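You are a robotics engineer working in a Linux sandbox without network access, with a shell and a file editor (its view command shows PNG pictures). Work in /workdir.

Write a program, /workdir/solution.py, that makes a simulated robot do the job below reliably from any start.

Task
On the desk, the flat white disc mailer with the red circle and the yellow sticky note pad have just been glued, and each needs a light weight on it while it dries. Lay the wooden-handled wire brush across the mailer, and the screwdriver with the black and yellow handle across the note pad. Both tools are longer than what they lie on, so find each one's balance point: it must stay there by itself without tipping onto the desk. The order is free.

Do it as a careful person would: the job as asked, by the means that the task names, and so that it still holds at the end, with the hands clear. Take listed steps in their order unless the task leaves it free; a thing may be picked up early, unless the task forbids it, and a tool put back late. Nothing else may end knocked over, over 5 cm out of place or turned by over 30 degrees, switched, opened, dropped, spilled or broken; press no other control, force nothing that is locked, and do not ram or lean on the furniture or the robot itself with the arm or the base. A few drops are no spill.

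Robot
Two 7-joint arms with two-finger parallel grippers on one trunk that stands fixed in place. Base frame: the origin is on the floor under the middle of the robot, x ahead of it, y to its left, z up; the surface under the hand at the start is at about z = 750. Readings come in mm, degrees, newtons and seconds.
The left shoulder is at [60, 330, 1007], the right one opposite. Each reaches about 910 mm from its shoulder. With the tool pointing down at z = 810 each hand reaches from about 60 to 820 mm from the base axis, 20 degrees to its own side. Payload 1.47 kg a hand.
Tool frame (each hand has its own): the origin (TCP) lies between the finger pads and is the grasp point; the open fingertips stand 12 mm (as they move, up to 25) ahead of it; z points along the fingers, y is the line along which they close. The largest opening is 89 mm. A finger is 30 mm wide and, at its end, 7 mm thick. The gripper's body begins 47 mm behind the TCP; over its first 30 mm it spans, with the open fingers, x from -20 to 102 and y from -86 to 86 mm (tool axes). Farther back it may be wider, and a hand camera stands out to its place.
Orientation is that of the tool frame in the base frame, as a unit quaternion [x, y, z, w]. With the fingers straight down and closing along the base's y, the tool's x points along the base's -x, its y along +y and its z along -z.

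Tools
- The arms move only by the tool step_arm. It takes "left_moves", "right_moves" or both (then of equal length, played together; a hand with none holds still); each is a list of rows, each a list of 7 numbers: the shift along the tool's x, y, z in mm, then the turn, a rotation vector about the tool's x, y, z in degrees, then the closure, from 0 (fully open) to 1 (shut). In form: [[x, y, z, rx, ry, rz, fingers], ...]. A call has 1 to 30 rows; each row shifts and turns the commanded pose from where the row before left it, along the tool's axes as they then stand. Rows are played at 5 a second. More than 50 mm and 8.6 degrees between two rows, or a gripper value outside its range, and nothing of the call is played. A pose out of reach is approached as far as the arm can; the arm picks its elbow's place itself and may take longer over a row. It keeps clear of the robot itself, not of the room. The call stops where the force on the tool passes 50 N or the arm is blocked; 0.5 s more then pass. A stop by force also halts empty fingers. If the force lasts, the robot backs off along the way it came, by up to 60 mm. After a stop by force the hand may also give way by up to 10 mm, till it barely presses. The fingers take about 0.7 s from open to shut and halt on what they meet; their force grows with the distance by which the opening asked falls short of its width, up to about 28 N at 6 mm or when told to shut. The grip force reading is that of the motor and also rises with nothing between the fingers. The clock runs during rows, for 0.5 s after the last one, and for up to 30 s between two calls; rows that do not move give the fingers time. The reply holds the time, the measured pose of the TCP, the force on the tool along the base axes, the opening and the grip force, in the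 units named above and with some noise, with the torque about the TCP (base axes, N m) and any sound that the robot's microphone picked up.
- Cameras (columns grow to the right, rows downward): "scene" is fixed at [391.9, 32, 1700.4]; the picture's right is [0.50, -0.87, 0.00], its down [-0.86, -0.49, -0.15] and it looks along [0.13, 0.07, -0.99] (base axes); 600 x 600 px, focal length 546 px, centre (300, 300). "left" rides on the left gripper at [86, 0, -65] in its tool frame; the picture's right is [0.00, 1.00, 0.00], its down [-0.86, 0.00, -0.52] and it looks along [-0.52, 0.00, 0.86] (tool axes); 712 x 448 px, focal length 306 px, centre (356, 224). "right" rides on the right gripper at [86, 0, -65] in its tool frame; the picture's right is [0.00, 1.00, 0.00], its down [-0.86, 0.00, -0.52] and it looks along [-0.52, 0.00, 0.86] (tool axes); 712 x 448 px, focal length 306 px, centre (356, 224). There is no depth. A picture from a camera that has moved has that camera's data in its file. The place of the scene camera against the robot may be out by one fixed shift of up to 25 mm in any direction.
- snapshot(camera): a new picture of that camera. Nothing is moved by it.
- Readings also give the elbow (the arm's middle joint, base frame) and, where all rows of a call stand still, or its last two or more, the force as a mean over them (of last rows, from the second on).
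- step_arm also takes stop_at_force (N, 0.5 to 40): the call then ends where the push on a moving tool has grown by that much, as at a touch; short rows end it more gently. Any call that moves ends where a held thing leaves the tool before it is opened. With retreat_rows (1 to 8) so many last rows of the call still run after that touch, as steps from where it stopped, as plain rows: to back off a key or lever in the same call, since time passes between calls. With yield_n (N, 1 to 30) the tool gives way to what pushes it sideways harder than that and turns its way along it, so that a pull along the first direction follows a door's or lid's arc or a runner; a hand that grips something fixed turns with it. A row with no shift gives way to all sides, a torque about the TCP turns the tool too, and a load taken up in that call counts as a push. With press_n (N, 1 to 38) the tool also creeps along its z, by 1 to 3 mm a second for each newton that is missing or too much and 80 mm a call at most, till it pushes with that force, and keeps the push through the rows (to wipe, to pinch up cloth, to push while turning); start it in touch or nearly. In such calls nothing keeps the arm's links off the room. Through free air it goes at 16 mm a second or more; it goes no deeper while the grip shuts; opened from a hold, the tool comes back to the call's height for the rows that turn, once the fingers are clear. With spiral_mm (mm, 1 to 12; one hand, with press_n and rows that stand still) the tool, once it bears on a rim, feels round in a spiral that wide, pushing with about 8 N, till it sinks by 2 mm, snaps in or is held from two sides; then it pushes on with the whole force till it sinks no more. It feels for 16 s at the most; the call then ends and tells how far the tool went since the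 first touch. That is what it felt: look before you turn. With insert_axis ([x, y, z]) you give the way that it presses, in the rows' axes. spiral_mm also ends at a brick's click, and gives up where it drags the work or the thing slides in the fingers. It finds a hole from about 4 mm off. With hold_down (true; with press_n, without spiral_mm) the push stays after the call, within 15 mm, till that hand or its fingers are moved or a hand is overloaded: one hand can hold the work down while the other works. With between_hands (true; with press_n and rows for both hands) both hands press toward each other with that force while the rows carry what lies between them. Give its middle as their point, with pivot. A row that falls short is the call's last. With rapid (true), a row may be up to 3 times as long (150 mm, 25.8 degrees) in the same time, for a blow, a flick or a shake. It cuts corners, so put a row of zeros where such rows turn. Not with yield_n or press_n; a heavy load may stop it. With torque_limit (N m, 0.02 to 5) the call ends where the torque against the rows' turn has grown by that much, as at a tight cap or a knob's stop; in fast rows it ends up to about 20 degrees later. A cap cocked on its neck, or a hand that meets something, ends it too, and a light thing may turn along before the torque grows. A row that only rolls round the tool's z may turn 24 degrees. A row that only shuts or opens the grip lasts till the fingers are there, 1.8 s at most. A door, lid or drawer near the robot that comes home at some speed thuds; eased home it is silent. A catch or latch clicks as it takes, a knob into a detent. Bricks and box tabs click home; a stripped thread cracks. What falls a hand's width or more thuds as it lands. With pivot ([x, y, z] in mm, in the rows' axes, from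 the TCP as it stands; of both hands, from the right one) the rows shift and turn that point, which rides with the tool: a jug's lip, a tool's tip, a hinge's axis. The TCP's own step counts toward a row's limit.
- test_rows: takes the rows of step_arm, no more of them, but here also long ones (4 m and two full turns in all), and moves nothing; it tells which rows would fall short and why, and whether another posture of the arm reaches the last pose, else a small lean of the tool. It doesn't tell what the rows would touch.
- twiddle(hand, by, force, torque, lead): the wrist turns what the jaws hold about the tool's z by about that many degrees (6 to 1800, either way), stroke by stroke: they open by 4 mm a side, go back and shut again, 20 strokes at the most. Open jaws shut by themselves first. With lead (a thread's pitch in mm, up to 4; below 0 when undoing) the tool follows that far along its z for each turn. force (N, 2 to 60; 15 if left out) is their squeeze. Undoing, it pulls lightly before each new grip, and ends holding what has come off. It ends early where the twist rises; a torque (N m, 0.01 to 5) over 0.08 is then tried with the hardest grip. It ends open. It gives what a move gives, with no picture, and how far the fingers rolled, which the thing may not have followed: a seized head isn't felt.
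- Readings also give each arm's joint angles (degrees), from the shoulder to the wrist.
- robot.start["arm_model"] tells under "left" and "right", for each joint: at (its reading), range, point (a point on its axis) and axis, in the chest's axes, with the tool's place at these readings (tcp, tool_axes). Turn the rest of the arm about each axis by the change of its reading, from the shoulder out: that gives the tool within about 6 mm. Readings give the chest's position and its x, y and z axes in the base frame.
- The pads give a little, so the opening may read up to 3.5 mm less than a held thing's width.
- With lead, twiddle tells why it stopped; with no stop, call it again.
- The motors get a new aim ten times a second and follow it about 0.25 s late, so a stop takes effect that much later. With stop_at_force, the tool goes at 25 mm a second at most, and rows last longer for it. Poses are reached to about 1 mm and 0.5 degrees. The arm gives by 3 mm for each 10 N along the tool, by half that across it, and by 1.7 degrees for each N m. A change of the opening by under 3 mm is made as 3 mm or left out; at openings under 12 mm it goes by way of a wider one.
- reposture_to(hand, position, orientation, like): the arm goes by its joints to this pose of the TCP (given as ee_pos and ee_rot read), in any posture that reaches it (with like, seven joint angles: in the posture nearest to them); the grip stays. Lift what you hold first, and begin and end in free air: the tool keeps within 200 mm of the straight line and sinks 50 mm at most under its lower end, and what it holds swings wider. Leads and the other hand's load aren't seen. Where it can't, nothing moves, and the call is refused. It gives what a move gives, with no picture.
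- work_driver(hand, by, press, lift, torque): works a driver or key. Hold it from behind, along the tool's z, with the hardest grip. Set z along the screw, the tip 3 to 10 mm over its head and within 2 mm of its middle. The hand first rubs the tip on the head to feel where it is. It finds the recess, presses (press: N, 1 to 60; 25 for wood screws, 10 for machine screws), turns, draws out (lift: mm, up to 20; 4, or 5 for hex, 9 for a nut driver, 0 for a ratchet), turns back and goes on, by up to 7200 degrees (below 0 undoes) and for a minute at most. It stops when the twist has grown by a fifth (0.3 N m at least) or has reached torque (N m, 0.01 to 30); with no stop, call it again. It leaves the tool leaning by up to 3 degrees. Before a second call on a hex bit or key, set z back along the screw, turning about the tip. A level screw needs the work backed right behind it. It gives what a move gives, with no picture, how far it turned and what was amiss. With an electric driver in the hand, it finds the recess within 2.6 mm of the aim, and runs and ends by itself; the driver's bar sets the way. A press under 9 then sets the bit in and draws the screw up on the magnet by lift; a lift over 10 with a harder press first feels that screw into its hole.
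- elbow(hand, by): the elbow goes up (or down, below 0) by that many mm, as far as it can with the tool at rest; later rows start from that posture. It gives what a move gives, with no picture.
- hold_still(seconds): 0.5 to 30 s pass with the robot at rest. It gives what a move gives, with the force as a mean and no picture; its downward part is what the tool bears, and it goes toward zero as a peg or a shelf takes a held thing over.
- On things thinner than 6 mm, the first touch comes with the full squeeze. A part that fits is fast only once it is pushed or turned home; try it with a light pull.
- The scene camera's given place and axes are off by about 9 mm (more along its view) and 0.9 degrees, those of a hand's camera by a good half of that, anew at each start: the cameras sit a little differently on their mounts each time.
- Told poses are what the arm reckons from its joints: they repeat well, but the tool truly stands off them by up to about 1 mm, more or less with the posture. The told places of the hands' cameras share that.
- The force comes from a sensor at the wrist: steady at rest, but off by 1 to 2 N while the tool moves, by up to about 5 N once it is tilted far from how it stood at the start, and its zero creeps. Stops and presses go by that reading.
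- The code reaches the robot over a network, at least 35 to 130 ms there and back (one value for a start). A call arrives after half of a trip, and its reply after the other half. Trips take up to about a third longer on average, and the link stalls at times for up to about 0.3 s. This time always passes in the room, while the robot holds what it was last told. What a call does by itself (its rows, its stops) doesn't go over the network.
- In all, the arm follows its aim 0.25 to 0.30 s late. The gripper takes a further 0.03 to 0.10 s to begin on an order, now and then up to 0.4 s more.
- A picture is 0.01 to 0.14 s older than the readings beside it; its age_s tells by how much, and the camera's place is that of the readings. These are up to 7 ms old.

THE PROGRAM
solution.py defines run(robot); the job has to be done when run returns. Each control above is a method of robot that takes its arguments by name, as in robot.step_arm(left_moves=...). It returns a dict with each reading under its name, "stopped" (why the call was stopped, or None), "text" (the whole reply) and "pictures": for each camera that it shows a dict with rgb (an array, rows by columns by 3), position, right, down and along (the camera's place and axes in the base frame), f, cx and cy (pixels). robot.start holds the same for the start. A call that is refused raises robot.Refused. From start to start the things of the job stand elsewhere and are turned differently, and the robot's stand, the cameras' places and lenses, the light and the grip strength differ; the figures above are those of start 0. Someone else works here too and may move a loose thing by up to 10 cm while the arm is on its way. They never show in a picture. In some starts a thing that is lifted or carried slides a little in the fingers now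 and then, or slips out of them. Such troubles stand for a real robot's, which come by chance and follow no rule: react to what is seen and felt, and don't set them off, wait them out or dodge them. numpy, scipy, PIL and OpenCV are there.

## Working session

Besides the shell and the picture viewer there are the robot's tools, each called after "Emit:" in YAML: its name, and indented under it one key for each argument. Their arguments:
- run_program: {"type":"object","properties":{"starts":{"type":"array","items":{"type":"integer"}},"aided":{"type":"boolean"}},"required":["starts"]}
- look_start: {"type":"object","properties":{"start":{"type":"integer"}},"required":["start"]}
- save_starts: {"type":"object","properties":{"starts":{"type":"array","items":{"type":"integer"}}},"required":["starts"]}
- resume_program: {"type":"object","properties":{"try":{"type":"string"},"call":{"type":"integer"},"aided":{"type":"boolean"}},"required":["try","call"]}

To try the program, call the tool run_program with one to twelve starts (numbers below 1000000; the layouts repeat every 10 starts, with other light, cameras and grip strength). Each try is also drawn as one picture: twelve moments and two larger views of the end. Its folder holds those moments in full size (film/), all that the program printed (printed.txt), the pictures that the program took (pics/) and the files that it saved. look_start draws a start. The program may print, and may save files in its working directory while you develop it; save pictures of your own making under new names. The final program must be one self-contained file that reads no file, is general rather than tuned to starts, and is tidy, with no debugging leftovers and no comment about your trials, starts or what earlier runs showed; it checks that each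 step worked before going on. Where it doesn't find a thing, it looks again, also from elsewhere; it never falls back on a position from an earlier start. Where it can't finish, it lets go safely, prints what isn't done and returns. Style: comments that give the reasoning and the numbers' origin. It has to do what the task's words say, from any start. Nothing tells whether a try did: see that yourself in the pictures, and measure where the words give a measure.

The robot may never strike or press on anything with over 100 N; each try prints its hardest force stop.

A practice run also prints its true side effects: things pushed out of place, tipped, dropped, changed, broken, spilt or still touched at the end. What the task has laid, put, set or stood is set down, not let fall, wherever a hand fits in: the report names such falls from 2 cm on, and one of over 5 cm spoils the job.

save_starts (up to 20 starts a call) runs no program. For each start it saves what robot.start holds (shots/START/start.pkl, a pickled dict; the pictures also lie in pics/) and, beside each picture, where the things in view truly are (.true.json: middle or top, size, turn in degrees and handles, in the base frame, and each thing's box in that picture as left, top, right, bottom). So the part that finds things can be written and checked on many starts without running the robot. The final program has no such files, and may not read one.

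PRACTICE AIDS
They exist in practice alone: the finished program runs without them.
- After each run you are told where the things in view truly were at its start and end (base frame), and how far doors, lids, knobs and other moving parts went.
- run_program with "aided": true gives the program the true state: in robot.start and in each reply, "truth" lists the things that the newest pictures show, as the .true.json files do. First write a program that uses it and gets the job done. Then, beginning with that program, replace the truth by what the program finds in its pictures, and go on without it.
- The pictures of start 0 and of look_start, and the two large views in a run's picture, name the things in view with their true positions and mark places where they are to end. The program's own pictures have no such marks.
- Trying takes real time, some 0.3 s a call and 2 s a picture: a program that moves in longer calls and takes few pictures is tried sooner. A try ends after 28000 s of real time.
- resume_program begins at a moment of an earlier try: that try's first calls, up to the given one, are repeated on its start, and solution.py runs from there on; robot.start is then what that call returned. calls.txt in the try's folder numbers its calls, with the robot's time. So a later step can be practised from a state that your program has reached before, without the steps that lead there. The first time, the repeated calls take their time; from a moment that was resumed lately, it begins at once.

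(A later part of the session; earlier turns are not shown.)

```bash
cd /workdir; sed -n 520,1100p dev/main.py
```

```text
        return -16 < ahead < 28 and 0 < y < 28 and -23 < slant_on_pad(tool, base) < 50
    return max(abs(x), abs(y)) < 40


def places_on(base, shape):
    """Ways to lay the tool across its base, each with a cost."""
    if base.shape is MAILER:
        for yaw in range(0, 360, 10):
            yield Thing.pinned(shape, (shape.balance, 0, 0), base.at(MAILER.top * UP), yaw), 0
        return
    # On the curl the handle would roll or tip onto the desk, so it goes alongside, down the
    # middle of the flat strip (y from -14 to 38). The thin shaft can be turned farther toward the
    # curl than the thick butt. Only the handle bears, and it ends 10 mm past the balance point,
    # so that point goes 6 mm past the pad's middle; up to 14 more either way still leave it 18
    # from the edge.
    for slant, end, slide in product((-15, -5, 5, 15, 25, 35, 42), (1, -1), (0, -7, 7, -14, 14)):
        yaw = base.yaw + 90 - end * (90 + slant)
        spot = base.at((slide, 13 + abs(slant) / 14, PAD.top))
        cost = ((slant - 10) / 7) ** 2 + (slide / 3) ** 2
        yield Thing.pinned(shape, (shape.balance - 6, 0, 0), spot, yaw), cost


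def route(tool, goal, grip_x, obstacles):
    """The stops on a carried tool's lowest way to the goal, and its underside's height there. It
    turns all along, or on one spot. Passing 13 mm over things, it falls least if it slips."""
    pivot, rim = (grip_x, 0, 0), footprint(tool.shape)
    start, way, turn = tool.at(pivot), goal.at(pivot) - tool.at(pivot), wrap(goal.yaw - tool.yaw)

    def stop(gone, turned):
        return Thing.pinned(tool.shape, pivot, start + gone * way, tool.yaw + turned * turn)

    # It keeps 22 mm off a thing (14 are the fingers'), unless it begins or ends closer than that.
    ends = np.vstack([tool.at(rim), goal.at(rim)])
    margins = {obstacle: np.clip(obstacle.gap(ends) - 4, 0, 22)
               for obstacle in obstacles if obstacle.bottom < DESK + 100}

    def height(legs):
        swept = np.vstack([stop(*shares).at(rim) for a, b in zip(legs, legs[1:])
                           for shares in np.linspace(a, b, 10)])
        return 13 + max([DESK + MAILER.top] + [obstacle.top for obstacle, margin in margins.items()
                                               if obstacle.gap(swept) < margin])

    legs = [(0, 0), (1, 1)]
    if height(legs) > DESK + 40:
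        legs = min([legs] + [[(0, 0), (spot, 0), (spot, 1), (1, 1)] for spot in np.linspace(0, 1, 5)], key=height)
    return [stop(*b) for a, b in zip(legs, legs[1:]) if a != b], height(legs)


def rests(tool, base, others):
    """Where the tool can be laid, each with a cost: on its base or, as a last resort, on the desk
    on the way there, where another grasp or the other hand can take it over."""
    way = (base.position - tool.balance_point()) * (1, 1, 0)
    foot = np.array([*tool.position[:2], DESK])
    places = list(places_on(base, tool.shape))
    places += [(Thing(tool.shape, foot + share * way, tool.yaw), 600 - 200 * share)
               for share in (0, 0.15, 0.3, 0.45, 0.6)]
    rim, around, under = footprint(tool.shape), obstacles_of(others), obstacles_of([base])
    for place, cost in places:
        shunned = around if place.position[2] > DESK else around + under
        room = min((obstacle.gap(place.at(rim)) for obstacle in shunned), default=np.inf)
        cost += 0.5 * np.clip(18 - room, 0, 60) ** 2  # touching costs 160, 12 mm overlap 450
        _, height = route(tool, place, tool.shape.grips[0][0], around + under)
        yield place, cost + 0.5 * (height - DESK) + 0.08 * abs(wrap(place.yaw - tool.yaw))


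def crowding(pose, opening, obstacles):
    """By how many mm the hand comes closer than 3 to the things that stand as high as it."""
    half = opening / 2
    sections = (((-15, 0, 15), half + 7, 23), ((-10, 10), half + 14, 11), ((-14, 14), half + 30, -20),  # fingers
                ((-20, 40, 102), half + 45, -47), ((-50, 50), 50, -150))  # body with camera, wrist
    hand = np.vstack([box(xs, (-y, y), [z]) for xs, y, z in sections]) @ pose.rotation().T + pose.position
    return sum(max(0, 3 - obstacle.gap(hand[hand[:, 2] < obstacle.top])) for obstacle in obstacles)


def strain(grasp, tool, obstacles=()):
    """What it costs the arm to hold the tool there and to hover over it; infinite if it can't."""
    pose = grasp.pose(tool)
    spare = spare_reach(grasp.hand, pose.shifted(HOVER * UP))
    wrist = abs(twist(grasp.hand, pose))
    if spare < 8 or wrist > 145:
        return np.inf
    return max(0, 25 - spare) + 0.3 * max(0, wrist - 90) + 3 * crowding(pose, grasp.width + SLACK, obstacles)


def all_grasps(tool):
    """A lean lengthens the reach; beyond 24 degrees the wrist would come down to the high desk."""
    return [Grasp(hand, x, width, flip, lean) for hand, (x, width), flip, lean
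            in product(SIDES, tool.shape.grips, (0, 180), (0, 8, 16, 24))]


def choose(tool, base, others, grasps, held=False):
    """The cheapest pair of a grasp and a place to lay the tool."""
    obstacles = obstacles_of(others + [base])
    options = sorted(rests(tool, base, others), key=lambda option: option[1])
    best, least = None, np.inf
    for grasp in grasps:
        # Held away from its balance point, a tool pries at the fingers.
        lever = abs(grasp.x - tool.shape.balance)
        picking = 0 if held else strain(grasp, tool, obstacles) + 0.04 * grasp.lean ** 2 + 0.3 * lever
        start = grasp.pose(tool)
        for place, laying in options:
            if picking + laying >= least:
                break
            end = grasp.pose(place)
            swing = heading(grasp.hand, end.position) - heading(grasp.hand, start.position)
            if abs(twist(grasp.hand, end) - twist(grasp.hand, start) + swing) > 180:
                continue  # the wrist would have to turn the tool the long way round
            cost = picking + laying + strain(grasp, place, obstacles)
            if cost < least:
                best, least = (grasp, place), cost
    if best is None:
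        raise Trouble(f"the {tool.shape.name} is out of reach")
    return best


# ---------------------------------------------------------------------------------------------
# Moving

# A touch: well above the 1 to 2 N by which the force reading is off while the hand moves.
TOUCH = 4.0
CLEAR_HEIGHT = DESK + 220  # from here up, the fingers are above the high desk and the mixer's leads
PAUSE = [[0] * 6] * 2      # two still rows, in which the arm or the fingers catch up


class Arm:
    """One arm with its fingers and its camera."""

    def __init__(self, robot, hand):
        self.robot, self.hand, self.readings = robot, hand, robot.start
        self.opening = OPEN
        self.mount_error = np.zeros(3)
        self.parked = False
        side = SIDES[hand]
        # Parked, the arm is out of the scene camera's view of the desk and its own camera faces
        # the floor. It comes in through `gate`, well above and beside the high desk on the left
        # (top at z = 955). The joint angles are those of the postures with the elbow on top.
        self.home = Pose(np.array([280.0, 450 * side, 1080]), -60 * side, 0), (-29, -43, 0, 134, 0, 89, -89)
        self.gate = Pose(np.array([470.0, 100 * side, 1030]), -29 * side, 0), (29, 0, 0, 108, 0, 72, 0)

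    def read(self, name):
        return self.readings[f"{self.hand}_{name}"]

    def frame(self):
        return np.array(self.read("ee_pos"), float), Rotation.from_quat(self.read("ee_rot")).as_matrix()

    def pose(self):
        """The measured pose, its turn counted the way the last joint is wound."""
        position, rotation = self.frame()
        x, y, z = rotation[:, 0]
        wound = heading(self.hand, position) + SIDES[self.hand] * self.read("joint angles")[6]
        return Pose(position, wound + wrap(np.degrees(np.arctan2(y, x)) - wound), np.degrees(np.arcsin(z)))

    def holds(self):
        if self.readings.get("stopped"):  # fingers that have just lost a thing are still closing
            self.play(PAUSE)
        return self.opening == 0 and self.read("grip_width") > 2

    def play(self, steps, **limits):
        """Play rows of any number at the present opening; tell why they stopped, if they did."""
        rows = [[*map(float, step), 1 - self.opening / OPEN] for step in steps]
        for first in range(0, len(rows), 30):
            self.readings = self.robot.step_arm(**{f"{self.hand}_moves": rows[first:first + 30]}, **limits)
            if self.readings["stopped"]:
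                return self.readings["stopped"]
        return None

    def steps_to(self, goal, pace):
        """A straight way at `pace` mm a row."""
        start, rotation = self.pose(), self.frame()[1]
        way = goal.position - start.position
        turn = heading(self.hand, goal.position) + twist(self.hand, goal) - start.turn
        lean = goal.lean - start.lean
        count = int(max(np.linalg.norm(way) / pace, np.hypot(turn, lean) / min(7, 2 + pace / 6))) + 1
        steps = []
        for share in np.arange(1, count + 1) / count:
            after = Pose(None, start.turn + share * turn, start.lean + share * lean).rotation()
            spin = Rotation.from_matrix(rotation.T @ after).as_rotvec(degrees=True)
            steps.append([*(way / count) @ rotation, *spin])
            rotation = after
        return steps + PAUSE

    def move(self, goal, pace=35):
        if self.parked:
            self.reposture(*self.gate)
            self.parked = False
        stopped = self.play(self.steps_to(goal, pace))
        if stopped or np.linalg.norm(self.pose().position - goal.position) > 6:
            raise Trouble(f"the {self.hand} hand did not arrive ({stopped or 'out of reach'})")

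    def lower(self, goal, pace, force=TOUCH):
        """Go down until a touch or the goal; tell how far above the goal that left the hand."""
        self.play(self.steps_to(goal, pace), stop_at_force=force)
        return self.pose().position[2] - goal.position[2]

    def grip(self, opening):
        self.opening = opening
        self.play(PAUSE)

    def reposture(self, pose, joints):
        orientation = Rotation.from_matrix(pose.rotation()).as_quat()
        try:
            self.readings = self.robot.reposture_to(hand=self.hand, position=pose.position.tolist(),
                                                    orientation=orientation.tolist(), like=list(joints))
        except self.robot.Refused:  # any posture will do, then
            self.play(self.steps_to(pose, 35))
        if self.readings["stopped"]:
            raise Trouble(f"the {self.hand} arm was stopped ({self.readings['stopped']})")

    def rise(self, height=CLEAR_HEIGHT):
        """Go straight up to that height, or as nearly straight as the reach allows. The fingers
        open with the next move."""
        pose = self.pose()
        if pose.position[2] < height - 5:
            self.play(self.steps_to(within_reach(self.hand, pose.at_height(height)), 25))
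        self.opening = OPEN

    def park(self):
        if not self.parked:
            self.rise()
            self.play(self.steps_to(self.gate[0], 35))
            self.reposture(*self.home)
            self.parked = True

    def prepare(self):
        """Park from the start pose, and find where the camera really sits."""
        self.rise(self.home[0].position[2])
        self.reposture(*self.home)
        self.parked = True
        self.measure_mount()

    def set_down(self, pose, floor):
        """Lower the held tool, which should bear at that pose, till it does, and let go. At
        1.2 mm a row the stop's delay adds no more than about 5 N."""
        self.lower(pose.at_height(min(self.pose().position[2], pose.position[2] + 18)), pace=3)
        # A tool that has slid askew touches early. 10 N then turn it level between the fingers.
        for force in (TOUCH, 10):
            if not self.holds():
                raise Trouble("the tool slipped out of the fingers on the way down")
            self.lower(pose.at_height(floor + 25), pace=1.2, force=force)  # the fingertips just clear
            if self.pose().position[2] < pose.position[2] + 4:
                break
        self.let_go()

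    def let_go(self):
        """Open by only 4 mm a side, since wider the fingers would meet the pad's curl, and rise."""
        self.grip(min(OPEN, self.read("grip_width") + 8))
        self.play(self.steps_to(self.pose().shifted(HOVER * UP), 8))

    def get_free(self):
        """After trouble: set down whatever is still held, where it is."""
        if self.holds():
            self.lower(self.pose().at_height(DESK + 25), pace=1.5)
            self.let_go()

    def look(self):
        picture = self.robot.snapshot(camera=self.hand)["pictures"][self.hand]
        position, rotation = self.frame()
        view = View(picture, rotation @ self.mount_error)
        view.hide(finger_parts(position, rotation, self.read("grip_width")))
        return view

    def measure_mount(self):
        """The camera sits some 5 mm off its told place. Find the shift that puts the fingers'
        outlines where the picture shows them."""
        view, (position, rotation) = self.look(), self.frame()
        axes = rot_y(45)  # rows: two across the line of sight to the fingertips, one along it
        best = 0.4  # fingers against a plain ground fit with 0.5 or more
        for guess in product((-8, 0, 8), (-8, 0, 8), [0]):
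            error = guess @ axes
            for reach, span in ((4, 3), (1.5, 1.5), (0.5, 1.2)):
                fingers = finger_parts(position - rotation @ error, rotation, self.read("grip_width"))
                points, normals, _ = outline(view, fingers, 1.5)
                steps = grid(reach, reach, 3 * reach) @ axes
                pixels = view.project(points - (steps @ rotation.T)[:, None])
                fits = np.tanh(5 * view.contrast(pixels, span * normals)).mean(1)
                error = error + steps[fits.argmax()]
            if fits.max() > best:
                best, self.mount_error = fits.max(), error


# ---------------------------------------------------------------------------------------------
# The job

LOOK_LEAN = 20  # turns the slanted hand camera to look nearly straight down
GOES = 24       # in all: a slippery tool may be lost several times in a row


class Worker:
    def __init__(self, robot):
        self.robot = robot
        self.arms = {hand: Arm(robot, hand) for hand in SIDES}
        self.known = {}                 # by name, where each thing was last seen
        self.scene_error = np.zeros(3)  # how far the scene camera is off its told place
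        self.curl_lead = 0.0            # by how much the pad's known curl has fitted best so far

    def others(self, *things):
        names = [thing.shape.name for thing in things]
        return [thing for name, thing in self.known.items() if name not in names]

    def use(self, hand):
        """That arm, with the other one out of its way."""
        for arm in self.arms.values():
            if arm.hand != hand:
                arm.park()
        return self.arms[hand]

    def on_desk(self, thing, margin):
        """Whether the thing's weight is that far inside the desk's edges, as far as they are known."""
        if MIXER.name not in self.known or thing.shape is MIXER:
            return True
        x, y, _ = self.known[MIXER.name].local(thing.balance_point())
        return x > DESK_FRONT + margin and y < DESK_LEFT - margin

    def plausible(self, thing):
        """Rule out patches of floor, and the mailer's corners, which pass for an overexposed pad:
        the real one's middle can't come closer to the mailer's than 113 mm."""
        mailer = self.known.get(MAILER.name)
        if thing.shape is PAD and mailer and np.linalg.norm(thing.position - mailer.position) < 90:
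            return False
        return self.on_desk(thing, -10)

    def spot(self, view, shape, hint=None):
        """Find the thing in the view and note where it is."""
        thing = find(view, shape, hint, self.plausible)
        if thing is None:
            return None
        if shape is PAD:
            thing = replace(turned_like(thing, self.known.get(PAD.name, thing)), score=thing.score)
        if shape in BASES:
            # A tool lies on its base or on the desk: slide it along the line of sight to that height.
            base = self.known.get(BASES[shape].name)
            floor = DESK + (base.shape.top if base and is_over(thing, base) else 0)
            sight = thing.position - view.position
            place = thing.position + sight * (floor - thing.position[2]) / sight[2]
            thing = refine(view, replace(thing, position=place))
        self.known[shape.name] = thing
        return thing

    def scene(self):
        for arm in self.arms.values():
            arm.park()
        return View(self.robot.snapshot(camera="scene")["pictures"]["scene"], self.scene_error)

    def survey(self):
        """Look over the desk; tell which tools are seen on their bases. Each thing that is found
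        is blanked out, so that it neither spoils the fit of its base nor passes for another."""
        view, seen = self.scene(), {}
        for shape in (SCREWDRIVER, BRUSH, MAILER, PAD):
            seen[shape] = self.spot(view, shape)
            if seen[shape]:
                view.hide(part for part in seen[shape].parts() if part.colour)
        return [tool for tool, base in BASES.items()
                if seen[tool] and seen[base] and is_over(seen[tool], seen[base])]

    def look_down(self, place, hand=None, turn=None):
        arm = self.use(hand or ("left" if place[1] > 0 else "right"))
        turn = heading(arm.hand, place) if turn is None else turn
        arm.rise()
        arm.move(within_reach(arm.hand, Pose(place, turn, LOOK_LEAN).at_height(CLEAR_HEIGHT)))
        return arm.look()

    def inspect(self, shape, hand=None, turn=None):
        """Find the thing with a hand camera: where it was last seen, else all over the desk."""
        hint = self.known.get(shape.name)
        thing = hint and self.spot(self.look_down(hint.at(shape.middle), hand, turn), shape, hint)
        for y, x in product((-380, -130, 100), (400, 640)):
            if not thing:
                hint = self.spot(self.look_down(np.array([x, y, DESK])), shape)
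                thing = hint and self.spot(self.look_down(hint.at(shape.middle)), shape, hint)
        if not thing:
            self.known.pop(shape.name, None)
            raise Trouble(f"the {shape.name} is nowhere to be seen")
        return thing

    def take_bearings(self):
        """Set the cameras right: the hands' by their fingers, the scene's by the mixer."""
        for arm in self.arms.values():
            arm.prepare()
        rough = self.spot(self.scene(), MIXER)
        exact = self.inspect(MIXER, turn=0)
        if rough and np.linalg.norm(exact.position - rough.position) < 70:
            self.scene_error = exact.position - rough.position

    def find_curl(self, arm, pad):
        """Which of the pad's sides is curled shows only from close by and at a slant. Look from
        one side after another till one answer fits clearly best."""
        options, totals = twins(pad), np.array([self.curl_lead, 0, 0, 0])
        obstacles = obstacles_of(self.others(pad))
        for aside in (0, 70, -70):
            turn = heading(arm.hand, pad.position) + aside
            pose = Pose(pad.position + rot_z(turn) @ (35, 0, 85), turn, 0)
            while crowding(pose, OPEN, obstacles):
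                pose = pose.shifted(20 * UP)
            arm.move(within_reach(arm.hand, pose))
            view = arm.look()
            view.hide(self.known[SCREWDRIVER.name].parts())
            pad = self.spot(view, PAD, pad)
            if pad is None:
                raise Trouble("the note pad is no longer where it was")
            options = [refine(view, twin) for twin in twins(pad)]
            totals += [option.score for option in options]
            if np.diff(np.sort(totals))[-1] > 0.06:
                break
        self.curl_lead = min(np.diff(np.sort(totals))[-1], 0.05)  # a clear look can still overrule it
        self.known[PAD.name] = options[totals.argmax()]
        return self.known[PAD.name]

    def pick_up(self, shape, base):
        """Grip the tool and tell how. Hover over it till a look finds it under the fingers."""
        tool = self.known[shape.name]
        for _ in range(5):
            grasp, _ = choose(tool, base, self.others(tool, base), all_grasps(tool))
            arm, hover = self.use(grasp.hand), grasp.pose(tool).shifted(HOVER * UP)
            if np.linalg.norm((arm.pose().position - hover.position)[:2]) > 150:
                arm.rise()
                arm.move(within_reach(arm.hand, hover.at_height(CLEAR_HEIGHT)))
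            arm.opening = grasp.width + SLACK
            arm.move(hover, pace=25)
            earlier, tool = tool, self.spot(arm.look(), shape, tool)
            if tool is None:
                raise Trouble(f"the {shape.name} is no longer where it was")
            if same_place(tool, earlier) and tool.shape is earlier.shape:
                break
        else:
            raise Trouble(f"the {shape.name} is seen in another place at every look")
        if arm.lower(grasp.pose(tool), pace=5) > 7:  # higher, the pads would miss its widest part
            raise Trouble(f"the fingers met something on the way down to the {shape.name}")
        arm.grip(0)
        if abs(arm.read("grip_width") - grasp.width) > 5:
            raise Trouble(f"the fingers did not close on the {shape.name} as planned")
        return grasp, tool

    def carry(self, grasp, tool, goal):
        """Take the held tool to above the goal; tell where it then is."""
        arm = self.arms[grasp.hand]
        stops, height = route(tool, goal, grasp.x, obstacles_of(self.others(tool)))
        if height > tool.position[2] + 2:
            arm.move(grasp.pose(tool).shifted((height - tool.position[2]) * UP), pace=7)
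        for stop in stops:
            stop.position[2] = max(height, tool.position[2])
            arm.move(grasp.pose(stop), pace=16)
        if not arm.holds():
            raise Trouble(f"the {tool.shape.name} slipped out of the fingers")
        return stops[-1]

    def sight_base(self, grasp, tool, base):
        """Look for the base past the held tool, and where that hides too much, from 70 mm to
        either side. Tell where both then are."""
        obstacles, across = obstacles_of(self.others(tool)), tool.local(base.position)[1]
        sides = [replace(tool, position=tool.at((0, y, 0))) for y in sorted((across - 70, across + 70), key=abs)]
        sides = [side for side in sides if self.on_desk(side, 20) and strain(grasp, side) < np.inf]
        sides.sort(key=lambda side: route(tool, side, grasp.x, obstacles)[1])
        for station in [None] + sides:
            tool = self.carry(grasp, tool, station) if station else tool
            view = self.arms[grasp.hand].look()
            view.hide(tool.parts())
            seen = find(view, base.shape, base, self.plausible)
            # A glimpse will do to see that it is still there, but not to follow it elsewhere.
            if seen and (same_place(seen, base) or seen.score > PLAIN):
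                self.known[base.shape.name] = seen
                return tool, seen
        return tool, None

    def bring(self, grasp, tool, base):
        """Carry the tool till a look finds the base under it, or else back; tell where it is to lie."""
        origin = tool
        for _ in range(4):
            _, place = choose(tool, base, self.others(tool, base), [grasp], held=True)
            tool = self.carry(grasp, tool, place)
            if not is_over(place, base):
                return place
            tool, seen = self.sight_base(grasp, tool, base)
            if seen is None:
                break
            if same_place(seen, base):
                place = replace(place, position=seen.at(base.local(place.position)))
                self.carry(grasp, tool, place)
                return place
            base = seen
        self.carry(grasp, tool, origin)
        return origin

    def verify(self, shape, hand=None, turn=None):
        """Look whether the tool lies on its base by itself."""
        tool, base = self.known[shape.name], self.known[BASES[shape].name]
        view = self.look_down(tool.at(shape.middle), hand, turn)
        tool = self.spot(view, shape, tool)
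        if tool:
            view.hide(tool.parts())
        base = self.spot(view, base.shape, base)
        if not (tool and base and lies_well(tool, base)):
            raise Trouble(f"the {shape.name} is not seen to lie well")

    def lay(self, shape):
        """One go at laying one tool."""
        tool, base = (self.known.get(each.name) or self.inspect(each) for each in (shape, BASES[shape]))
        grasp, _ = choose(tool, base, self.others(tool, base), all_grasps(tool))
        base = self.inspect(base.shape, grasp.hand)
        if base.shape is PAD:
            base = self.find_curl(self.use(grasp.hand), base)
        if not lies_well(self.inspect(shape, grasp.hand, grasp.pose(tool).turn), base):
            grasp, tool = self.pick_up(shape, base)
            tool = self.bring(grasp, tool, base)
            self.arms[grasp.hand].set_down(grasp.pose(tool), tool.position[2])
            self.known[shape.name] = tool
        self.verify(shape, grasp.hand, grasp.pose(tool).turn)

    def attempt(self, step, *arguments):
        """Tell whether the step worked; if not, say why and get the hands free."""
        try:
            step(*arguments)
            return True
        except Trouble as trouble:
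            print(f"Setback: {trouble}.")
            for arm in self.arms.values():
                arm.get_free()
            return False

    def review(self, undone):
        """Survey the desk. A laid tool that doesn't show on its base gets a closer look, and
        counts as undone again if that fails too."""
        shown = self.survey()
        undone += [tool for tool in BASES if tool not in undone + shown and not self.attempt(self.verify, tool)]

    def work(self):
        """Lay the tools, taking turns after a setback; tell which are left undone."""
        undone = list(BASES)
        self.attempt(self.take_bearings)
        self.attempt(self.review, undone)
        for _ in range(GOES):
            tool = undone.pop(0)
            if not self.attempt(self.lay, tool):
                undone.append(tool)
            self.attempt(self.review, undone)
            if not undone:
                break
        for arm in self.arms.values():
            self.attempt(arm.park)
        return undone


def run(robot):
    undone = Worker(robot).work()
    for tool, base in BASES.items():
        print(f"{'Not done' if tool in undone else 'Done'}: the {tool.name} across the {base.name}.")
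```

```bash
cd /workdir; cat dev/wrap.py; cat dev/show.py; cat dev/views.py; cat dev/digest.py; cat dev/build.sh; ls runs/009_start13 runs/009_start13/film
```

```text
# ======================= development logging =======================
import pickle as _pk, time as _tm, sys as _sys
_LOG=open('log.txt','w'); _T={}; _SHOTS=[]
_N={'screwdriver':'flat screwdriver','note pad':'sticky note pad','wire brush':'wire brush','disc mailer':'disc mailer'}
def _log(*a): print(*a,file=_LOG); _LOG.flush()
def _fmt(t):
    if t is None: return 'None'
    s=f'{t.shape.name}{"*" if t.shape in FALLEN_BRUSHES else ""} {t.position.round(1)} {t.yaw:.1f} s={t.score:.2f}'
    u=_T.get(_N.get(t.shape.name))
    if u: s+=f' ERR {((t.position-u["centre"])@rot_z(u["yaw"]))[:2].round(1)} {wrap(t.yaw-u["yaw"]):.1f} tilt {u["tilt"]}'
    return s
class _Proxy:
    def __init__(s,r): s.r=r; s.start=r.start; s.Refused=r.Refused; s.last=r.start; s.note(r.start)
    def note(s,rep):
        if 'left_ee_pos' in rep: s.last=rep
        t=rep.get('truth') or []
        for x in (t['things'] if isinstance(t,dict) else t):
            o=_T.get(x['name'])
            if o and x['name'] in _N.values() and (np.linalg.norm(np.subtract(o['centre'],x['centre']))>2.5 or o['tilt']!=x['tilt']):
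                hs=[h for h in SIDES if s.last[h+'_grip_width']<36]; rel=''
                if hs: rel=' inhand '+str(((np.array(x['centre'])-s.last[hs[0]+'_ee_pos'])@Rotation.from_quat(s.last[hs[0]+'_ee_rot']).as_matrix()).round(1))
                _log('# TRUTH',x['name'],o['centre'],o['yaw'],'->',x['centre'],x['yaw'],'tilt',x['tilt'],rel)
            _T[x['name']]=x
    def __getattr__(s,n):
        def call(**k):
            rep=getattr(s.r,n)(**k); s.note(rep); f=_sys._getframe(1); st=[]
            while f and f.f_code.co_name not in('work','run'): st.append(f.f_code.co_name); f=f.f_back
            tag='/'.join(x for x in st[::-1] if x not in('lay','play','attempt','g','review','<genexpr>','<listcomp>'))
            if n=='snapshot':
                _log('  snap',len(_SHOTS),k['camera'],tag)
                _SHOTS.append(dict(tag=tag,cam=k['camera'],pic=rep['pictures'][k['camera']],truth=dict(_T),state={a:v for a,v in s.last.items() if a.startswith(('left','right'))}))
            else:
                h=k.get('hand') or ('left' if 'left_moves' in k else 'right'); r=rep
                _log('   ',r['t'],h[0],tag,r[h+'_ee_pos'],'F',r[h+'_wrist_force'],'w',r[h+'_grip_width'],np.round(r[h+'_joint angles']).astype(int).tolist(),(r['stopped'] or '')[:110])
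            return rep
        return call
def _spy(owner,name,fmt):
    f=getattr(owner,name) if owner else globals()[name]
    def g(*a,**k):
        t=_tm.process_time(); r=f(*a,**k); _log('#',name,fmt(r,*a),f'({_tm.process_time()-t:.1f}s)'); return r
    setattr(owner,name,g) if owner else globals().__setitem__(name,g)
_spy(None,'find',lambda r,v,s,*a:_fmt(r) if r else s.name+' None')
_spy(None,'choose',lambda r,*a:f'{tuple(r[0])} -> {r[1].position.round()} {wrap(r[1].yaw):.0f}'+(f' slant {slant_on_pad(r[1],a[1]):.0f}' if a[1].shape is PAD else ''))
_spy(Worker,'find_curl',lambda r,*a:_fmt(r)); _spy(Worker,'sight_base',lambda r,*a:_fmt(r[1]))
_spy(None,'lies_well',lambda r,t,b:f'{r} {b.local(t.balance_point()).round(1)}')
_spy(Arm,'measure_mount',lambda r,a:f'{a.hand} {a.mount_error.round(1)}')
_run=run
def run(robot):
    try: _run(_Proxy(robot))
    finally: _pk.dump(_SHOTS,open('shots.pkl','wb'))
import sys; sys.path.insert(0,'/workdir/dev')
from data import *; from sheet import *
pat=sys.argv[1]; ids=[int(a) for a in sys.argv[2].split(',')]
S=list(runs(pat)); ims=[]
for i in ids:
    im=np.ascontiguousarray(S[i]['pic']['rgb']).copy(); cv2.putText(im,f"{i} {S[i]['tag']}",(5,18),0,0.55,(0,255,255),1); ims.append(im)
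sheet(ims,'/tmp/s.png',int(sys.argv[3]) if len(sys.argv)>3 else 3,int(sys.argv[4]) if len(sys.argv)>4 else 560)
import sys,re; sys.path.insert(0,'/workdir/dev')
from main import *; from data import *; from sheet import *
SH={'screwdriver':SCREWDRIVER,'pad':PAD,'brush':BRUSH,'mailer':MAILER}
def mounts(run):
    return {h:np.array(v.split(),float) for h,v in re.findall(r'measure_mount (\w+) \[(.*?)\]',open(f'/workdir/runs/{run}/log.txt').read())}
def view_of(s):
    h=s['cam']
    if h=='scene': return View(s['pic'])
    R=Rotation.from_quat(s['state'][h+'_ee_rot']).as_matrix(); m=mounts(s['run']).get(h,np.zeros(3)) if 'run' in s else np.zeros(3)
    v=View(s['pic'],R@m); v.hide(finger_parts(np.array(s['state'][h+'_ee_pos']),R,s['state'][h+'_grip_width'])); return v
H={'screwdriver':15.4,'pad':3,'brush':20,'mailer':6}
def true(s,k):
    u=s['truth'][NAMES[k]]; return Thing(SH[k],np.array(u['centre'],float)-H[k]*UP,u['yaw'])
def overlay(s,v,t,mm,out=420,at=None,txt=''):
    X=t.at(t.shape.middle if at is None else at)+10*UP; c=v.project(X); r=mm*v.scale(X); k=out/(2*r)
    M=np.array([[k,0,out/2-k*c[0]],[0,k,out/2-k*c[1]]]); im=cv2.warpAffine(s['pic']['rgb'],M,(out,out),flags=cv2.INTER_CUBIC)
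    for p in v.project(outline(v,t.parts())[0]): cv2.circle(im,tuple(np.int32(np.round(M@[*p,1]))),1,(0,255,255),-1)
    cv2.putText(im,s['id'][4:]+' '+txt,(4,14),0,0.45,(0,255,0),1); return im
KNOB=[(583,-130),(533,-180),(583,-180),(483,-130),(583,-130),(483,-180),(533,-230),(583,-180),(533,-180),(533,-180)]
def mixer_of(s):
    n=int(s['run'].split('start')[1]) if 'run' in s else int(s['id'][:-1]); return Thing(MIXER,np.array([*KNOB[n%10],DESK])+(122,-97,0),0)
"""Short digest of aided runs: weak or wrong finds, moved things, slides, stops."""
import sys,glob,re,numpy as np
for d in sorted(glob.glob(f'/workdir/runs/{sys.argv[1]}'),key=lambda d:(d.split('_')[0],int(d.split('start')[1]))):
    L=open(d+'/log.txt').read().split('\n'); out=[]; snap=''; hand={}; last=''
    for l in L:
        if l.startswith('  snap'): snap=l.split()[1]+':'+l.split()[3].split('/look')[0]
        elif l.startswith('    '):
            last=l.split()[2]
            if 'stopped' in l and not('set_down' in l and 'as was asked' in l): out.append(f'STOP@{l.split()[0]} {last} '+l.split('):')[1][:25])
            if 'set_down/lower' in l and 'stopped' in l: out.append('touch z'+l.split(']')[0].split()[-1])
        elif l.startswith(('# find','# find_curl')):
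            m=re.search(r's=([\d.]+) ERR \[(.*?)\] (\S+)',l); nm=l.split()[2]
            if 'None' in l: out.append(f'{snap} {nm} None')
            elif m:
                e=np.linalg.norm(np.array(m[2].split(),float)); a=abs(float(m[3])); a=a if nm!='note' or 'curl' in l else abs((a+45)%90-45)
                if float(m[1])<0.28 or e>(22 if 'scene' in snap else 5) or a>3: out.append(f'{snap} {nm} s={m[1]} e={e:.0f} a={a:.0f}')
        elif l.startswith('# TRUTH'):
            v=[np.array(x.replace(',',' ').split(),float) for x in re.findall(r'\[(.*?)\]',l)]; nm=l.split()[3]; ys=re.findall(r'\] (\S+)',l); tilt=int(re.search(r'tilt (\d+)',l)[1])
            if len(v)==3 and last.startswith(('bring','set_down')):
                if nm in hand and (np.linalg.norm(v[2]-hand[nm][0])>3 or abs(tilt-hand[nm][1])>3): out.append(f'SLIDE {nm} {(v[2]-hand[nm][0]).round()} tilt {tilt}')
                hand[nm]=v[2],tilt
            elif np.linalg.norm(v[1]-v[0])>4 or tilt>3: out.append(f'MOVED {nm} {(v[1]-v[0]).round()} yaw {float(ys[1])-float(ys[0]):.0f} tilt {tilt} after {last}'); hand.pop(nm,0)
        elif l.startswith('# lies_well') and 'verify' in snap: out.append(' '.join(l.split()[2:-2]))
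    print(d.split('/')[-1],'curl looks',sum('snap' in l and 'find_curl' in l for l in L),'sights',sum('snap' in l and 'sight' in l for l in L),'|','; '.join(out))
cat /workdir/dev/main.py /workdir/dev/wrap.py $1 > /workdir/solution.py
runs/009_start13:
calls.txt
film
film.png
log.txt
pics
printed.txt
shots.pkl
solution.py

runs/009_start13/film:
00_0s.png
01_67s.png
02_152s.png
03_356s.png
04_577s.png
05_770s.png
06_1016s.png
07_1314s.png
08_1541s.png
09_1737s.png
10_1928s.png
11_2121s.png
```

```bash
cd /workdir; grep -n "" runs/009_start13/log.txt | sed -n 1,400p | cut -c1-210 | grep -v "park\|prepare" | sed -n 75,215p
```

```text
89:    113.7 l inspect/look_down/rise [369.8, -189.0, 970.1] F [-0.2, 0.0, 0.6] w 88.8 [48, 27, 14, 81, -7, 72, 4] 
90:    115.9 l inspect/look_down/move [326.2, -11.8, 970.1] F [0.0, -0.2, 0.3] w 88.8 [38, -18, 9, 140, 21, 44, -51] 
91:  snap 17 left inspect/look_down/look
92:# find screwdriver [330.5  37.  750. ] 94.6 s=0.48 ERR [-1.  -0.4] -0.4 tilt 0 (0.8s)
93:# lies_well False [-118.5  141.6    0. ] (0.0s)
94:# choose ('left', -42, 33, 180, 0) -> [ 343. -139.  756.] 151 slant 5 (0.5s)
95:    119.7 l pick_up/move [334.6, -4.6, 828.8] F [0.2, 0.1, 0.5] w 48.8 [36, 6, 14, 135, -2, 39, -33] 
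96:  snap 18 left pick_up/look
97:# find screwdriver [330.2  38.5 750. ] 94.5 s=0.38 ERR [ 0.5 -0.2] -0.5 tilt 0 (1.1s)
98:    124.1 l pick_up/lower [333.2, -3.3, 779.4] F [0.4, -0.1, 0.3] w 48.8 [37, 13, 13, 137, -6, 31, -30] 
99:# TRUTH flat screwdriver [330.0, 38.0, 765.0] 95.0 -> [330.0, 39.0, 765.0] 94.0 tilt 1  inhand [-42.4  -0.2  14.7]
100:    125.3 l pick_up/grip [333.3, -3.3, 779.5] F [0.3, -0.3, 0.6] w 33.3 [37, 13, 13, 137, -6, 31, -30] 
101:# choose ('left', -42, 33, 180, 0) -> [ 343. -139.  756.] 151 slant 5 (0.8s)
102:# TRUTH flat screwdriver [330.0, 39.0, 765.0] 94.0 -> [331.0, 38.0, 789.0] 94.0 tilt 1  inhand [-41.8  -0.6  14.2]
103:    128.1 l bring/carry/move [333.3, -3.7, 803.4] F [0.0, -0.2, -0.6] w 33.3 [36, 9, 14, 137, -4, 34, -32] 
104:# TRUTH flat screwdriver [331.0, 38.0, 789.0] 94.0 -> [344.0, -138.0, 789.0] 151.0 tilt 1  inhand [-41.5  -0.5  14.2]
105:    131.7 l bring/carry/move [380.2, -158.4, 803.1] F [-0.2, -0.2, -0.5] w 33.3 [54, 33, 4, 99, -3, 48, 30] 
106:  snap 19 left bring/sight_base/look
107:# find note pad None (0.6s)
108:# TRUTH flat screwdriver [344.0, -138.0, 789.0] 151.0 -> [343.0, -139.0, 833.0] 151.0 tilt 2  inhand [-41.6   0.1  15. ]
109:    135.0 l bring/sight_base/carry/move [379.6, -158.9, 847.7] F [0.0, -0.2, -0.4] w 33.3 [53, 29, 4, 98, -2, 54, 29] 
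110:# TRUTH flat screwdriver [343.0, -139.0, 833.0] 151.0 -> [370.0, -89.0, 832.0] 151.0 tilt 2  inhand [-41.8  -0.3  14.9]
111:    136.9 l bring/sight_base/carry/move [406.4, -109.3, 847.2] F [0.0, -0.4, -0.6] w 33.3 [49, 24, 3, 105, -2, 50, 24] 
112:  snap 20 left bring/sight_base/look
113:# find note pad [ 349.8 -158.5  750. ] -35.8 s=0.42 ERR [-1.3 -0.2] -1.8 tilt 0 (0.5s)
114:# sight_base note pad [ 349.8 -158.5  750. ] -35.8 s=0.42 ERR [-1.3 -0.2] -1.8 tilt 0 (1.3s)
115:# TRUTH flat screwdriver [370.0, -89.0, 832.0] 151.0 -> [342.0, -138.0, 832.0] 151.0 tilt 6  inhand [-42.   -0.4  14.7]
116:    139.5 l bring/carry/move [378.6, -158.7, 846.7] F [0.0, -0.1, -0.5] w 32.3 [53, 29, 4, 98, -3, 53, 30] 
117:# TRUTH flat screwdriver [342.0, -138.0, 832.0] 151.0 -> [343.0, -138.0, 788.0] 151.0 tilt 6  inhand [-41.4  -0.5  15.5]
118:    143.6 l set_down/lower [379.0, -158.5, 803.5] F [0.0, -0.1, -0.6] w 32.3 [53, 33, 4, 100, -3, 48, 30] 
119:# TRUTH flat screwdriver [343.0, -138.0, 788.0] 151.0 -> [343.0, -138.0, 772.0] 150.0 tilt 7  inhand [-41.5  -0.8  13.7]
120:    147.9 l set_down/lower [379.0, -158.7, 785.6] F [0.4, -0.3, 1.2] w 32.0 [53, 35, 4, 100, -3, 45, 30] stopped in row 19 (left hand): the force on the tool changed by as much as was asked; the commanded p
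121:# TRUTH flat screwdriver [343.0, -138.0, 772.0] 150.0 -> [342.0, -140.0, 771.0] 150.0 tilt 0 
122:    149.2 l set_down/let_go/grip [379.0, -158.5, 785.6] F [0.1, 0.1, 0.5] w 40.0 [53, 35, 5, 100, -3, 46, 30] 
123:    151.7 l set_down/let_go [378.4, -158.5, 834.8] F [0.3, -0.4, 0.2] w 40.0 [52, 30, 5, 99, -3, 52, 30] 
124:    153.9 l verify/look_down/rise [378.3, -158.2, 970.2] F [0.6, -0.4, 0.7] w 40.0 [52, 22, 6, 88, -2, 70, 30] 
125:    155.6 l verify/look_down/move [390.4, -165.4, 969.7] F [0.2, -0.1, 0.5] w 88.8 [56, 12, 4, 107, -16, 44, 40] 
126:  snap 21 left verify/look_down/look
127:# find screwdriver [ 342.5 -139.1  756. ] 150.3 s=0.40 ERR [-0. -1.] 0.3 tilt 0 (1.2s)
128:# find note pad [ 350.8 -157.5  750. ] -33.4 s=0.67 ERR [-0.5  0.3] 0.6 tilt 0 (0.7s)
129:# lies_well True [-5.  11.6  6. ] (0.0s)
132:  snap 22 scene survey/scene
133:# find screwdriver [ 341.6 -136.6  750. ] 148.9 s=0.38 ERR [ 2.1 -2.8] -1.1 tilt 0 (1.4s)
134:# find wire brush* [641.8 167.1 750. ] 29.7 s=0.33 ERR [1.8 3.7] 0.7 tilt 84 (5.2s)
135:# find disc mailer [514.3  62.7 750. ] -172.9 s=0.73 ERR [ 5.8 -9.4] 1.1 tilt 0 (2.2s)
136:# find note pad [ 345.7 -154.6  750. ] 57.9 s=0.68 ERR [-6.3 -0.1] 91.9 tilt 0 (0.7s)
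137:# choose ('left', -20, 14, 0, 0) -> [484.  45. 762.] 30 (0.2s)
138:    176.2 l inspect/look_down/move/reposture [470.0, 99.5, 1030.1] F [0.3, -0.2, 0.2] w 88.8 [27, -2, 2, 108, 0, 73, 0] 
139:    177.9 l inspect/look_down/move [514.0, 63.5, 970.1] F [-0.2, -0.3, 0.3] w 88.8 [28, -2, 3, 126, 0, 36, 0] 
140:  snap 23 left inspect/look_down/look
141:# find disc mailer [520.8  55.4 750. ] -173.5 s=0.60 ERR [ 0.  -1.4] 0.5 tilt 0 (1.8s)
142:    182.6 l inspect/look_down/move [642.0, 167.8, 970.2] F [0.0, -0.4, 0.4] w 88.8 [25, 16, -5, 100, -18, 51, 60] 
143:  snap 24 left inspect/look_down/look
144:# find wire brush* [641.9 154.8 750. ] 29.2 s=0.30 ERR [-4.1 -7.1] 0.2 tilt 84 (4.2s)
145:# lies_well False [-163.7  -98.7    0. ] (0.0s)
146:# choose ('left', -20, 14, 0, 0) -> [491.  38. 762.] 30 (0.3s)
147:    189.7 l pick_up/move [624.7, 144.4, 828.2] F [0.1, -0.4, 0.7] w 29.6 [20, 32, -2, 96, 1, 52, 47] 
148:  snap 25 left pick_up/look
149:# find wire brush* [627.8 146.  750. ] -147.8 s=0.28 ERR [-20.7  -7.9] -176.8 tilt 84 (3.6s)
150:# choose ('left', -20, 14, 180, 0) -> [551.  73. 762.] -150 (0.2s)
151:    195.0 l pick_up/move [645.7, 157.9, 829.1] F [0.1, -0.6, 0.6] w 29.6 [18, 36, -2, 91, 2, 54, 47] 
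152:  snap 26 left pick_up/look
153:# find wire brush* [631.2 147.7 750. ] -147.8 s=0.31 ERR [-16.9  -8.1] -176.8 tilt 84 (4.3s)
154:# TRUTH wire brush [642.0, 163.0, 769.0] 29.0 -> [647.0, 159.0, 769.0] 25.0 tilt 84  inhand [-0.1 -1.4 35. ]
155:    201.4 l pick_up/lower [647.7, 158.1, 804.0] F [0.6, -0.6, 0.9] w 29.6 [18, 38, -2, 92, 2, 50, 47] stopped in row 8 (left hand): the force on the tool changed by as much as was asked; the commanded pose 
156:    202.5 l get_free/holds [647.6, 158.2, 804.1] F [0.5, -0.7, 0.7] w 29.6 [18, 38, -2, 92, 2, 50, 47] 
160:  snap 27 scene survey/scene
161:# find screwdriver [ 340.7 -137.7  750. ] 150.0 s=0.38 ERR [ 2.3 -1.4] 0.0 tilt 0 (1.2s)
162:# find wire brush* [645.7 162.8 750. ] 25.3 s=0.37 ERR [1.3 3.6] 0.3 tilt 84 (3.8s)
163:# find disc mailer [514.3  62.7 750. ] -172.9 s=0.73 ERR [ 5.8 -9.4] 1.1 tilt 0 (1.6s)
164:# find note pad [ 345.7 -154.6  750. ] 58.2 s=0.68 ERR [-6.3 -0.1] 92.2 tilt 0 (0.5s)
165:# choose ('left', -20, 14, 0, 0) -> [484.  45. 762.] 30 (0.1s)
166:    220.7 l inspect/look_down/move/reposture [469.8, 99.5, 1029.7] F [-0.2, -0.1, 0.9] w 88.3 [26, -2, 3, 108, 0, 73, 0] 
167:    222.3 l inspect/look_down/move [514.8, 63.6, 970.4] F [-0.3, -0.4, 0.8] w 88.3 [26, -2, 4, 126, 0, 36, 1] 
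168:  snap 28 left inspect/look_down/look
169:# find disc mailer [521.1  55.1 750. ] -173.4 s=0.60 ERR [-0.2 -1.1] 0.6 tilt 0 (2.0s)
170:    226.9 l inspect/look_down/move [645.4, 162.2, 970.0] F [0.0, -0.1, 0.6] w 88.8 [28, 17, -8, 100, -15, 50, 54] 
171:  snap 29 left inspect/look_down/look
172:# find wire brush* [645.  150.3 750. ] 25.1 s=0.31 ERR [-4.6 -7.5] 0.1 tilt 84 (4.4s)
173:# lies_well False [-167.1  -91.3    0. ] (0.0s)
174:# choose ('left', -20, 14, 0, 0) -> [491.  38. 762.] 30 (0.2s)
175:    234.1 l pick_up/move [626.9, 142.2, 828.8] F [0.0, -0.2, 0.6] w 30.1 [20, 33, -2, 95, 2, 52, 42] 
176:  snap 30 left pick_up/look
177:# find wire brush* [648.3 151.7 750. ] 25.2 s=0.31 ERR [-1.  -7.6] 0.2 tilt 84 (5.0s)
178:    241.9 l pick_up/lower [626.4, 141.3, 778.4] F [-0.4, 0.0, 0.7] w 30.1 [20, 38, -2, 96, 2, 46, 43] 
179:# TRUTH wire brush [646.0, 159.0, 769.0] 25.0 -> [646.0, 161.0, 769.0] 23.0 tilt 86  inhand [26.  -9.5  9.8]
180:    243.4 l pick_up/grip [626.5, 141.3, 778.7] F [-0.1, -0.2, 0.9] w 13.6 [20, 38, -2, 96, 2, 46, 43] 
181:# choose ('left', -20, 14, 0, 0) -> [491.  38. 762.] 30 (0.2s)
182:# TRUTH wire brush [646.0, 161.0, 769.0] 23.0 -> [647.0, 160.0, 795.0] 23.0 tilt 86  inhand [25.5 -8.4  9. ]
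183:    245.5 l bring/carry/move [627.5, 141.5, 804.0] F [-0.1, -0.1, -0.5] w 13.6 [20, 35, -2, 95, 2, 50, 43] 
184:# TRUTH wire brush [647.0, 160.0, 795.0] 23.0 -> [512.0, 60.0, 774.0] 28.0 tilt 89  inhand [49.2 -9.1 30.9]
185:# TRUTH disc mailer [521.0, 54.0, 756.0] -174.0 -> [447.0, -4.0, 756.0] -167.0 tilt 0  inhand [-38.9  14.3  48.9]
186:    249.0 l bring/carry/move [473.7, 27.8, 804.9] F [-0.3, 0.1, 1.3] w 13.6 [36, 21, 1, 118, 0, 40, 66] 
187:  snap 31 left bring/sight_base/look
188:# find disc mailer None (1.6s)
189:# TRUTH wire brush [512.0, 60.0, 774.0] 28.0 -> [546.0, 0.0, 773.0] 28.0 tilt 89  inhand [49.1 -9.6 30.2]
190:    252.6 l bring/sight_base/carry/move [508.2, -33.0, 803.0] F [-0.1, -0.3, 0.3] w 13.6 [38, 32, 1, 102, -1, 46, 70] 
191:  snap 32 left bring/sight_base/look
192:# find disc mailer [446.   -4.7 750. ] -167.3 s=0.40 ERR [1.1 0.5] -0.3 tilt 0 (1.8s)
193:# sight_base disc mailer [446.   -4.7 750. ] -167.3 s=0.40 ERR [1.1 0.5] -0.3 tilt 0 (3.4s)
194:# choose ('left', -20, 14, 0, 0) -> [413. -17. 762.] 20 (0.4s)
195:# TRUTH wire brush [546.0, 0.0, 773.0] 28.0 -> [438.0, 2.0, 775.0] 18.0 tilt 89  inhand [49.6 -9.2 30. ]
196:# TRUTH disc mailer [447.0, -4.0, 756.0] -167.0 -> [363.0, -2.0, 756.0] -169.0 tilt 0  inhand [-22.3 -30.8  49.2]
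197:    257.6 l bring/carry/move [394.5, -23.5, 805.1] F [-0.3, -0.3, 3.4] w 13.6 [42, 17, 5, 124, -2, 39, 68] 
198:  snap 33 left bring/sight_base/look
199:# find disc mailer [361.7  -3.  750. ] -169.0 s=0.32 ERR [1.4 0.8] 0.0 tilt 0 (1.9s)
200:# TRUTH wire brush [438.0, 2.0, 775.0] 18.0 -> [413.0, 68.0, 777.0] 18.0 tilt 89  inhand [49.  -9.1 27.2]
201:    261.5 l bring/sight_base/carry/move [370.2, 42.5, 804.3] F [0.0, -0.4, 3.9] w 13.6 [39, 8, 4, 138, -1, 34, 64] 
202:  snap 34 left bring/sight_base/look
203:# find disc mailer None (2.1s)
204:# TRUTH wire brush [413.0, 68.0, 777.0] 18.0 -> [461.0, -64.0, 773.0] 18.0 tilt 90  inhand [48.8 -9.4 31.1]
205:    266.4 l bring/sight_base/carry/move [418.1, -89.5, 803.8] F [-0.6, -0.5, 0.1] w 13.6 [45, 28, 6, 109, -4, 44, 72] 
206:  snap 35 left bring/sight_base/look
207:# find disc mailer [364.7  -1.5 750. ] -167.7 s=0.27 ERR [-1.7 -0.1] 1.3 tilt 0 (1.5s)
208:# sight_base None (5.7s)
209:# TRUTH wire brush [461.0, -64.0, 773.0] 18.0 -> [667.0, 172.0, 771.0] 23.0 tilt 90  inhand [49.2 -9.1 29.9]
210:    272.9 l bring/carry/move [626.5, 142.9, 801.2] F [-0.1, -0.5, 0.1] w 13.6 [19, 36, -1, 96, 1, 49, 43] 
211:# TRUTH wire brush [667.0, 172.0, 771.0] 23.0 -> [669.0, 170.0, 769.0] 24.0 tilt 90  inhand [49.5 -8.6 28. ]
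212:    274.4 l set_down/lower [628.1, 141.0, 797.2] F [-0.2, 0.1, 0.4] w 13.6 [19, 36, -1, 95, 1, 49, 43] 
213:# TRUTH wire brush [669.0, 170.0, 769.0] 24.0 -> [670.0, 170.0, 765.0] 23.0 tilt 90  inhand [49.8 -8.7 25.5]
214:    277.0 l set_down/lower [628.5, 140.8, 790.2] F [0.0, -0.2, 1.2] w 13.6 [19, 37, -1, 96, 1, 47, 43] stopped in row 10 (left hand): the force on the tool changed by as much as was asked; the commanded pos
215:    278.1 l set_down/holds [628.6, 140.9, 790.6] F [-0.1, -0.2, 2.2] w 13.6 [19, 37, -1, 96, 1, 48, 43] 
216:# TRUTH wire brush [670.0, 170.0, 765.0] 23.0 -> [669.0, 170.0, 765.0] 23.0 tilt 91  inhand [49.4 -8.9 25.2]
217:    280.4 l set_down/lower [628.2, 140.6, 790.1] F [0.6, -0.3, 1.4] w 13.6 [20, 37, -1, 95, 1, 48, 44] stopped in row 9 (left hand): the force on the tool changed by as much as was asked; the commanded pose
218:# TRUTH wire brush [669.0, 170.0, 765.0] 23.0 -> [669.0, 172.0, 764.0] 24.0 tilt 83  inhand [ 50.5 -10.4  25.6]
219:    281.7 l set_down/let_go/grip [627.9, 140.8, 789.5] F [0.4, -0.1, 0.8] w 21.6 [20, 37, -1, 96, 1, 48, 44] 
220:    284.2 l set_down/let_go [627.6, 141.3, 839.3] F [0.3, 0.0, 0.6] w 21.6 [20, 32, -1, 94, 0, 54, 44] 
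221:    286.5 l verify/look_down/rise [627.5, 141.5, 970.6] F [0.1, -0.7, 0.3] w 21.6 [19, 25, -1, 83, 1, 72, 43] 
222:    288.1 l verify/look_down/move [645.5, 149.8, 969.6] F [-0.3, 0.2, 0.4] w 88.8 [26, 18, -5, 99, -16, 51, 55] 
223:  snap 36 left verify/look_down/look
224:# find wire brush* [672.1 165.3 750. ] 23.3 s=0.40 ERR [ 0.1 -7.4] -0.7 tilt 83 (4.9s)
225:# find disc mailer None (2.3s)
228:  snap 37 scene survey/scene
229:# find screwdriver [ 340.7 -137.9  750. ] 150.3 s=0.38 ERR [ 2.2 -1.2] 0.3 tilt 0 (1.3s)
230:# find wire brush* [667.9 175.8 750. ] 23.9 s=0.44 ERR [0.5 4. ] -0.1 tilt 83 (4.7s)
231:# find disc mailer [355.7   4.4 750. ] -168.2 s=0.64 ERR [ 5.9 -7.7] 0.8 tilt 0 (1.9s)
232:# find note pad [ 346.1 -154.6  750. ] 58.2 s=0.68 ERR [-6.   0.1] 92.2 tilt 0 (0.6s)
233:# choose ('left', -20, 14, 0, 0) -> [323.  -8. 762.] 20 (0.3s)
234:    312.2 l inspect/look_down/move/reposture [469.9, 99.6, 1030.5] F [-0.1, 0.0, 0.7] w 88.8 [26, -2, 3, 108, 0, 73, 0] 
235:    314.3 l inspect/look_down/move [355.8, 5.3, 969.5] F [-0.1, 0.0, 0.7] w 88.8 [39, -19, 9, 142, 5, 36, -4] 
236:  snap 38 left inspect/look_down/look
```

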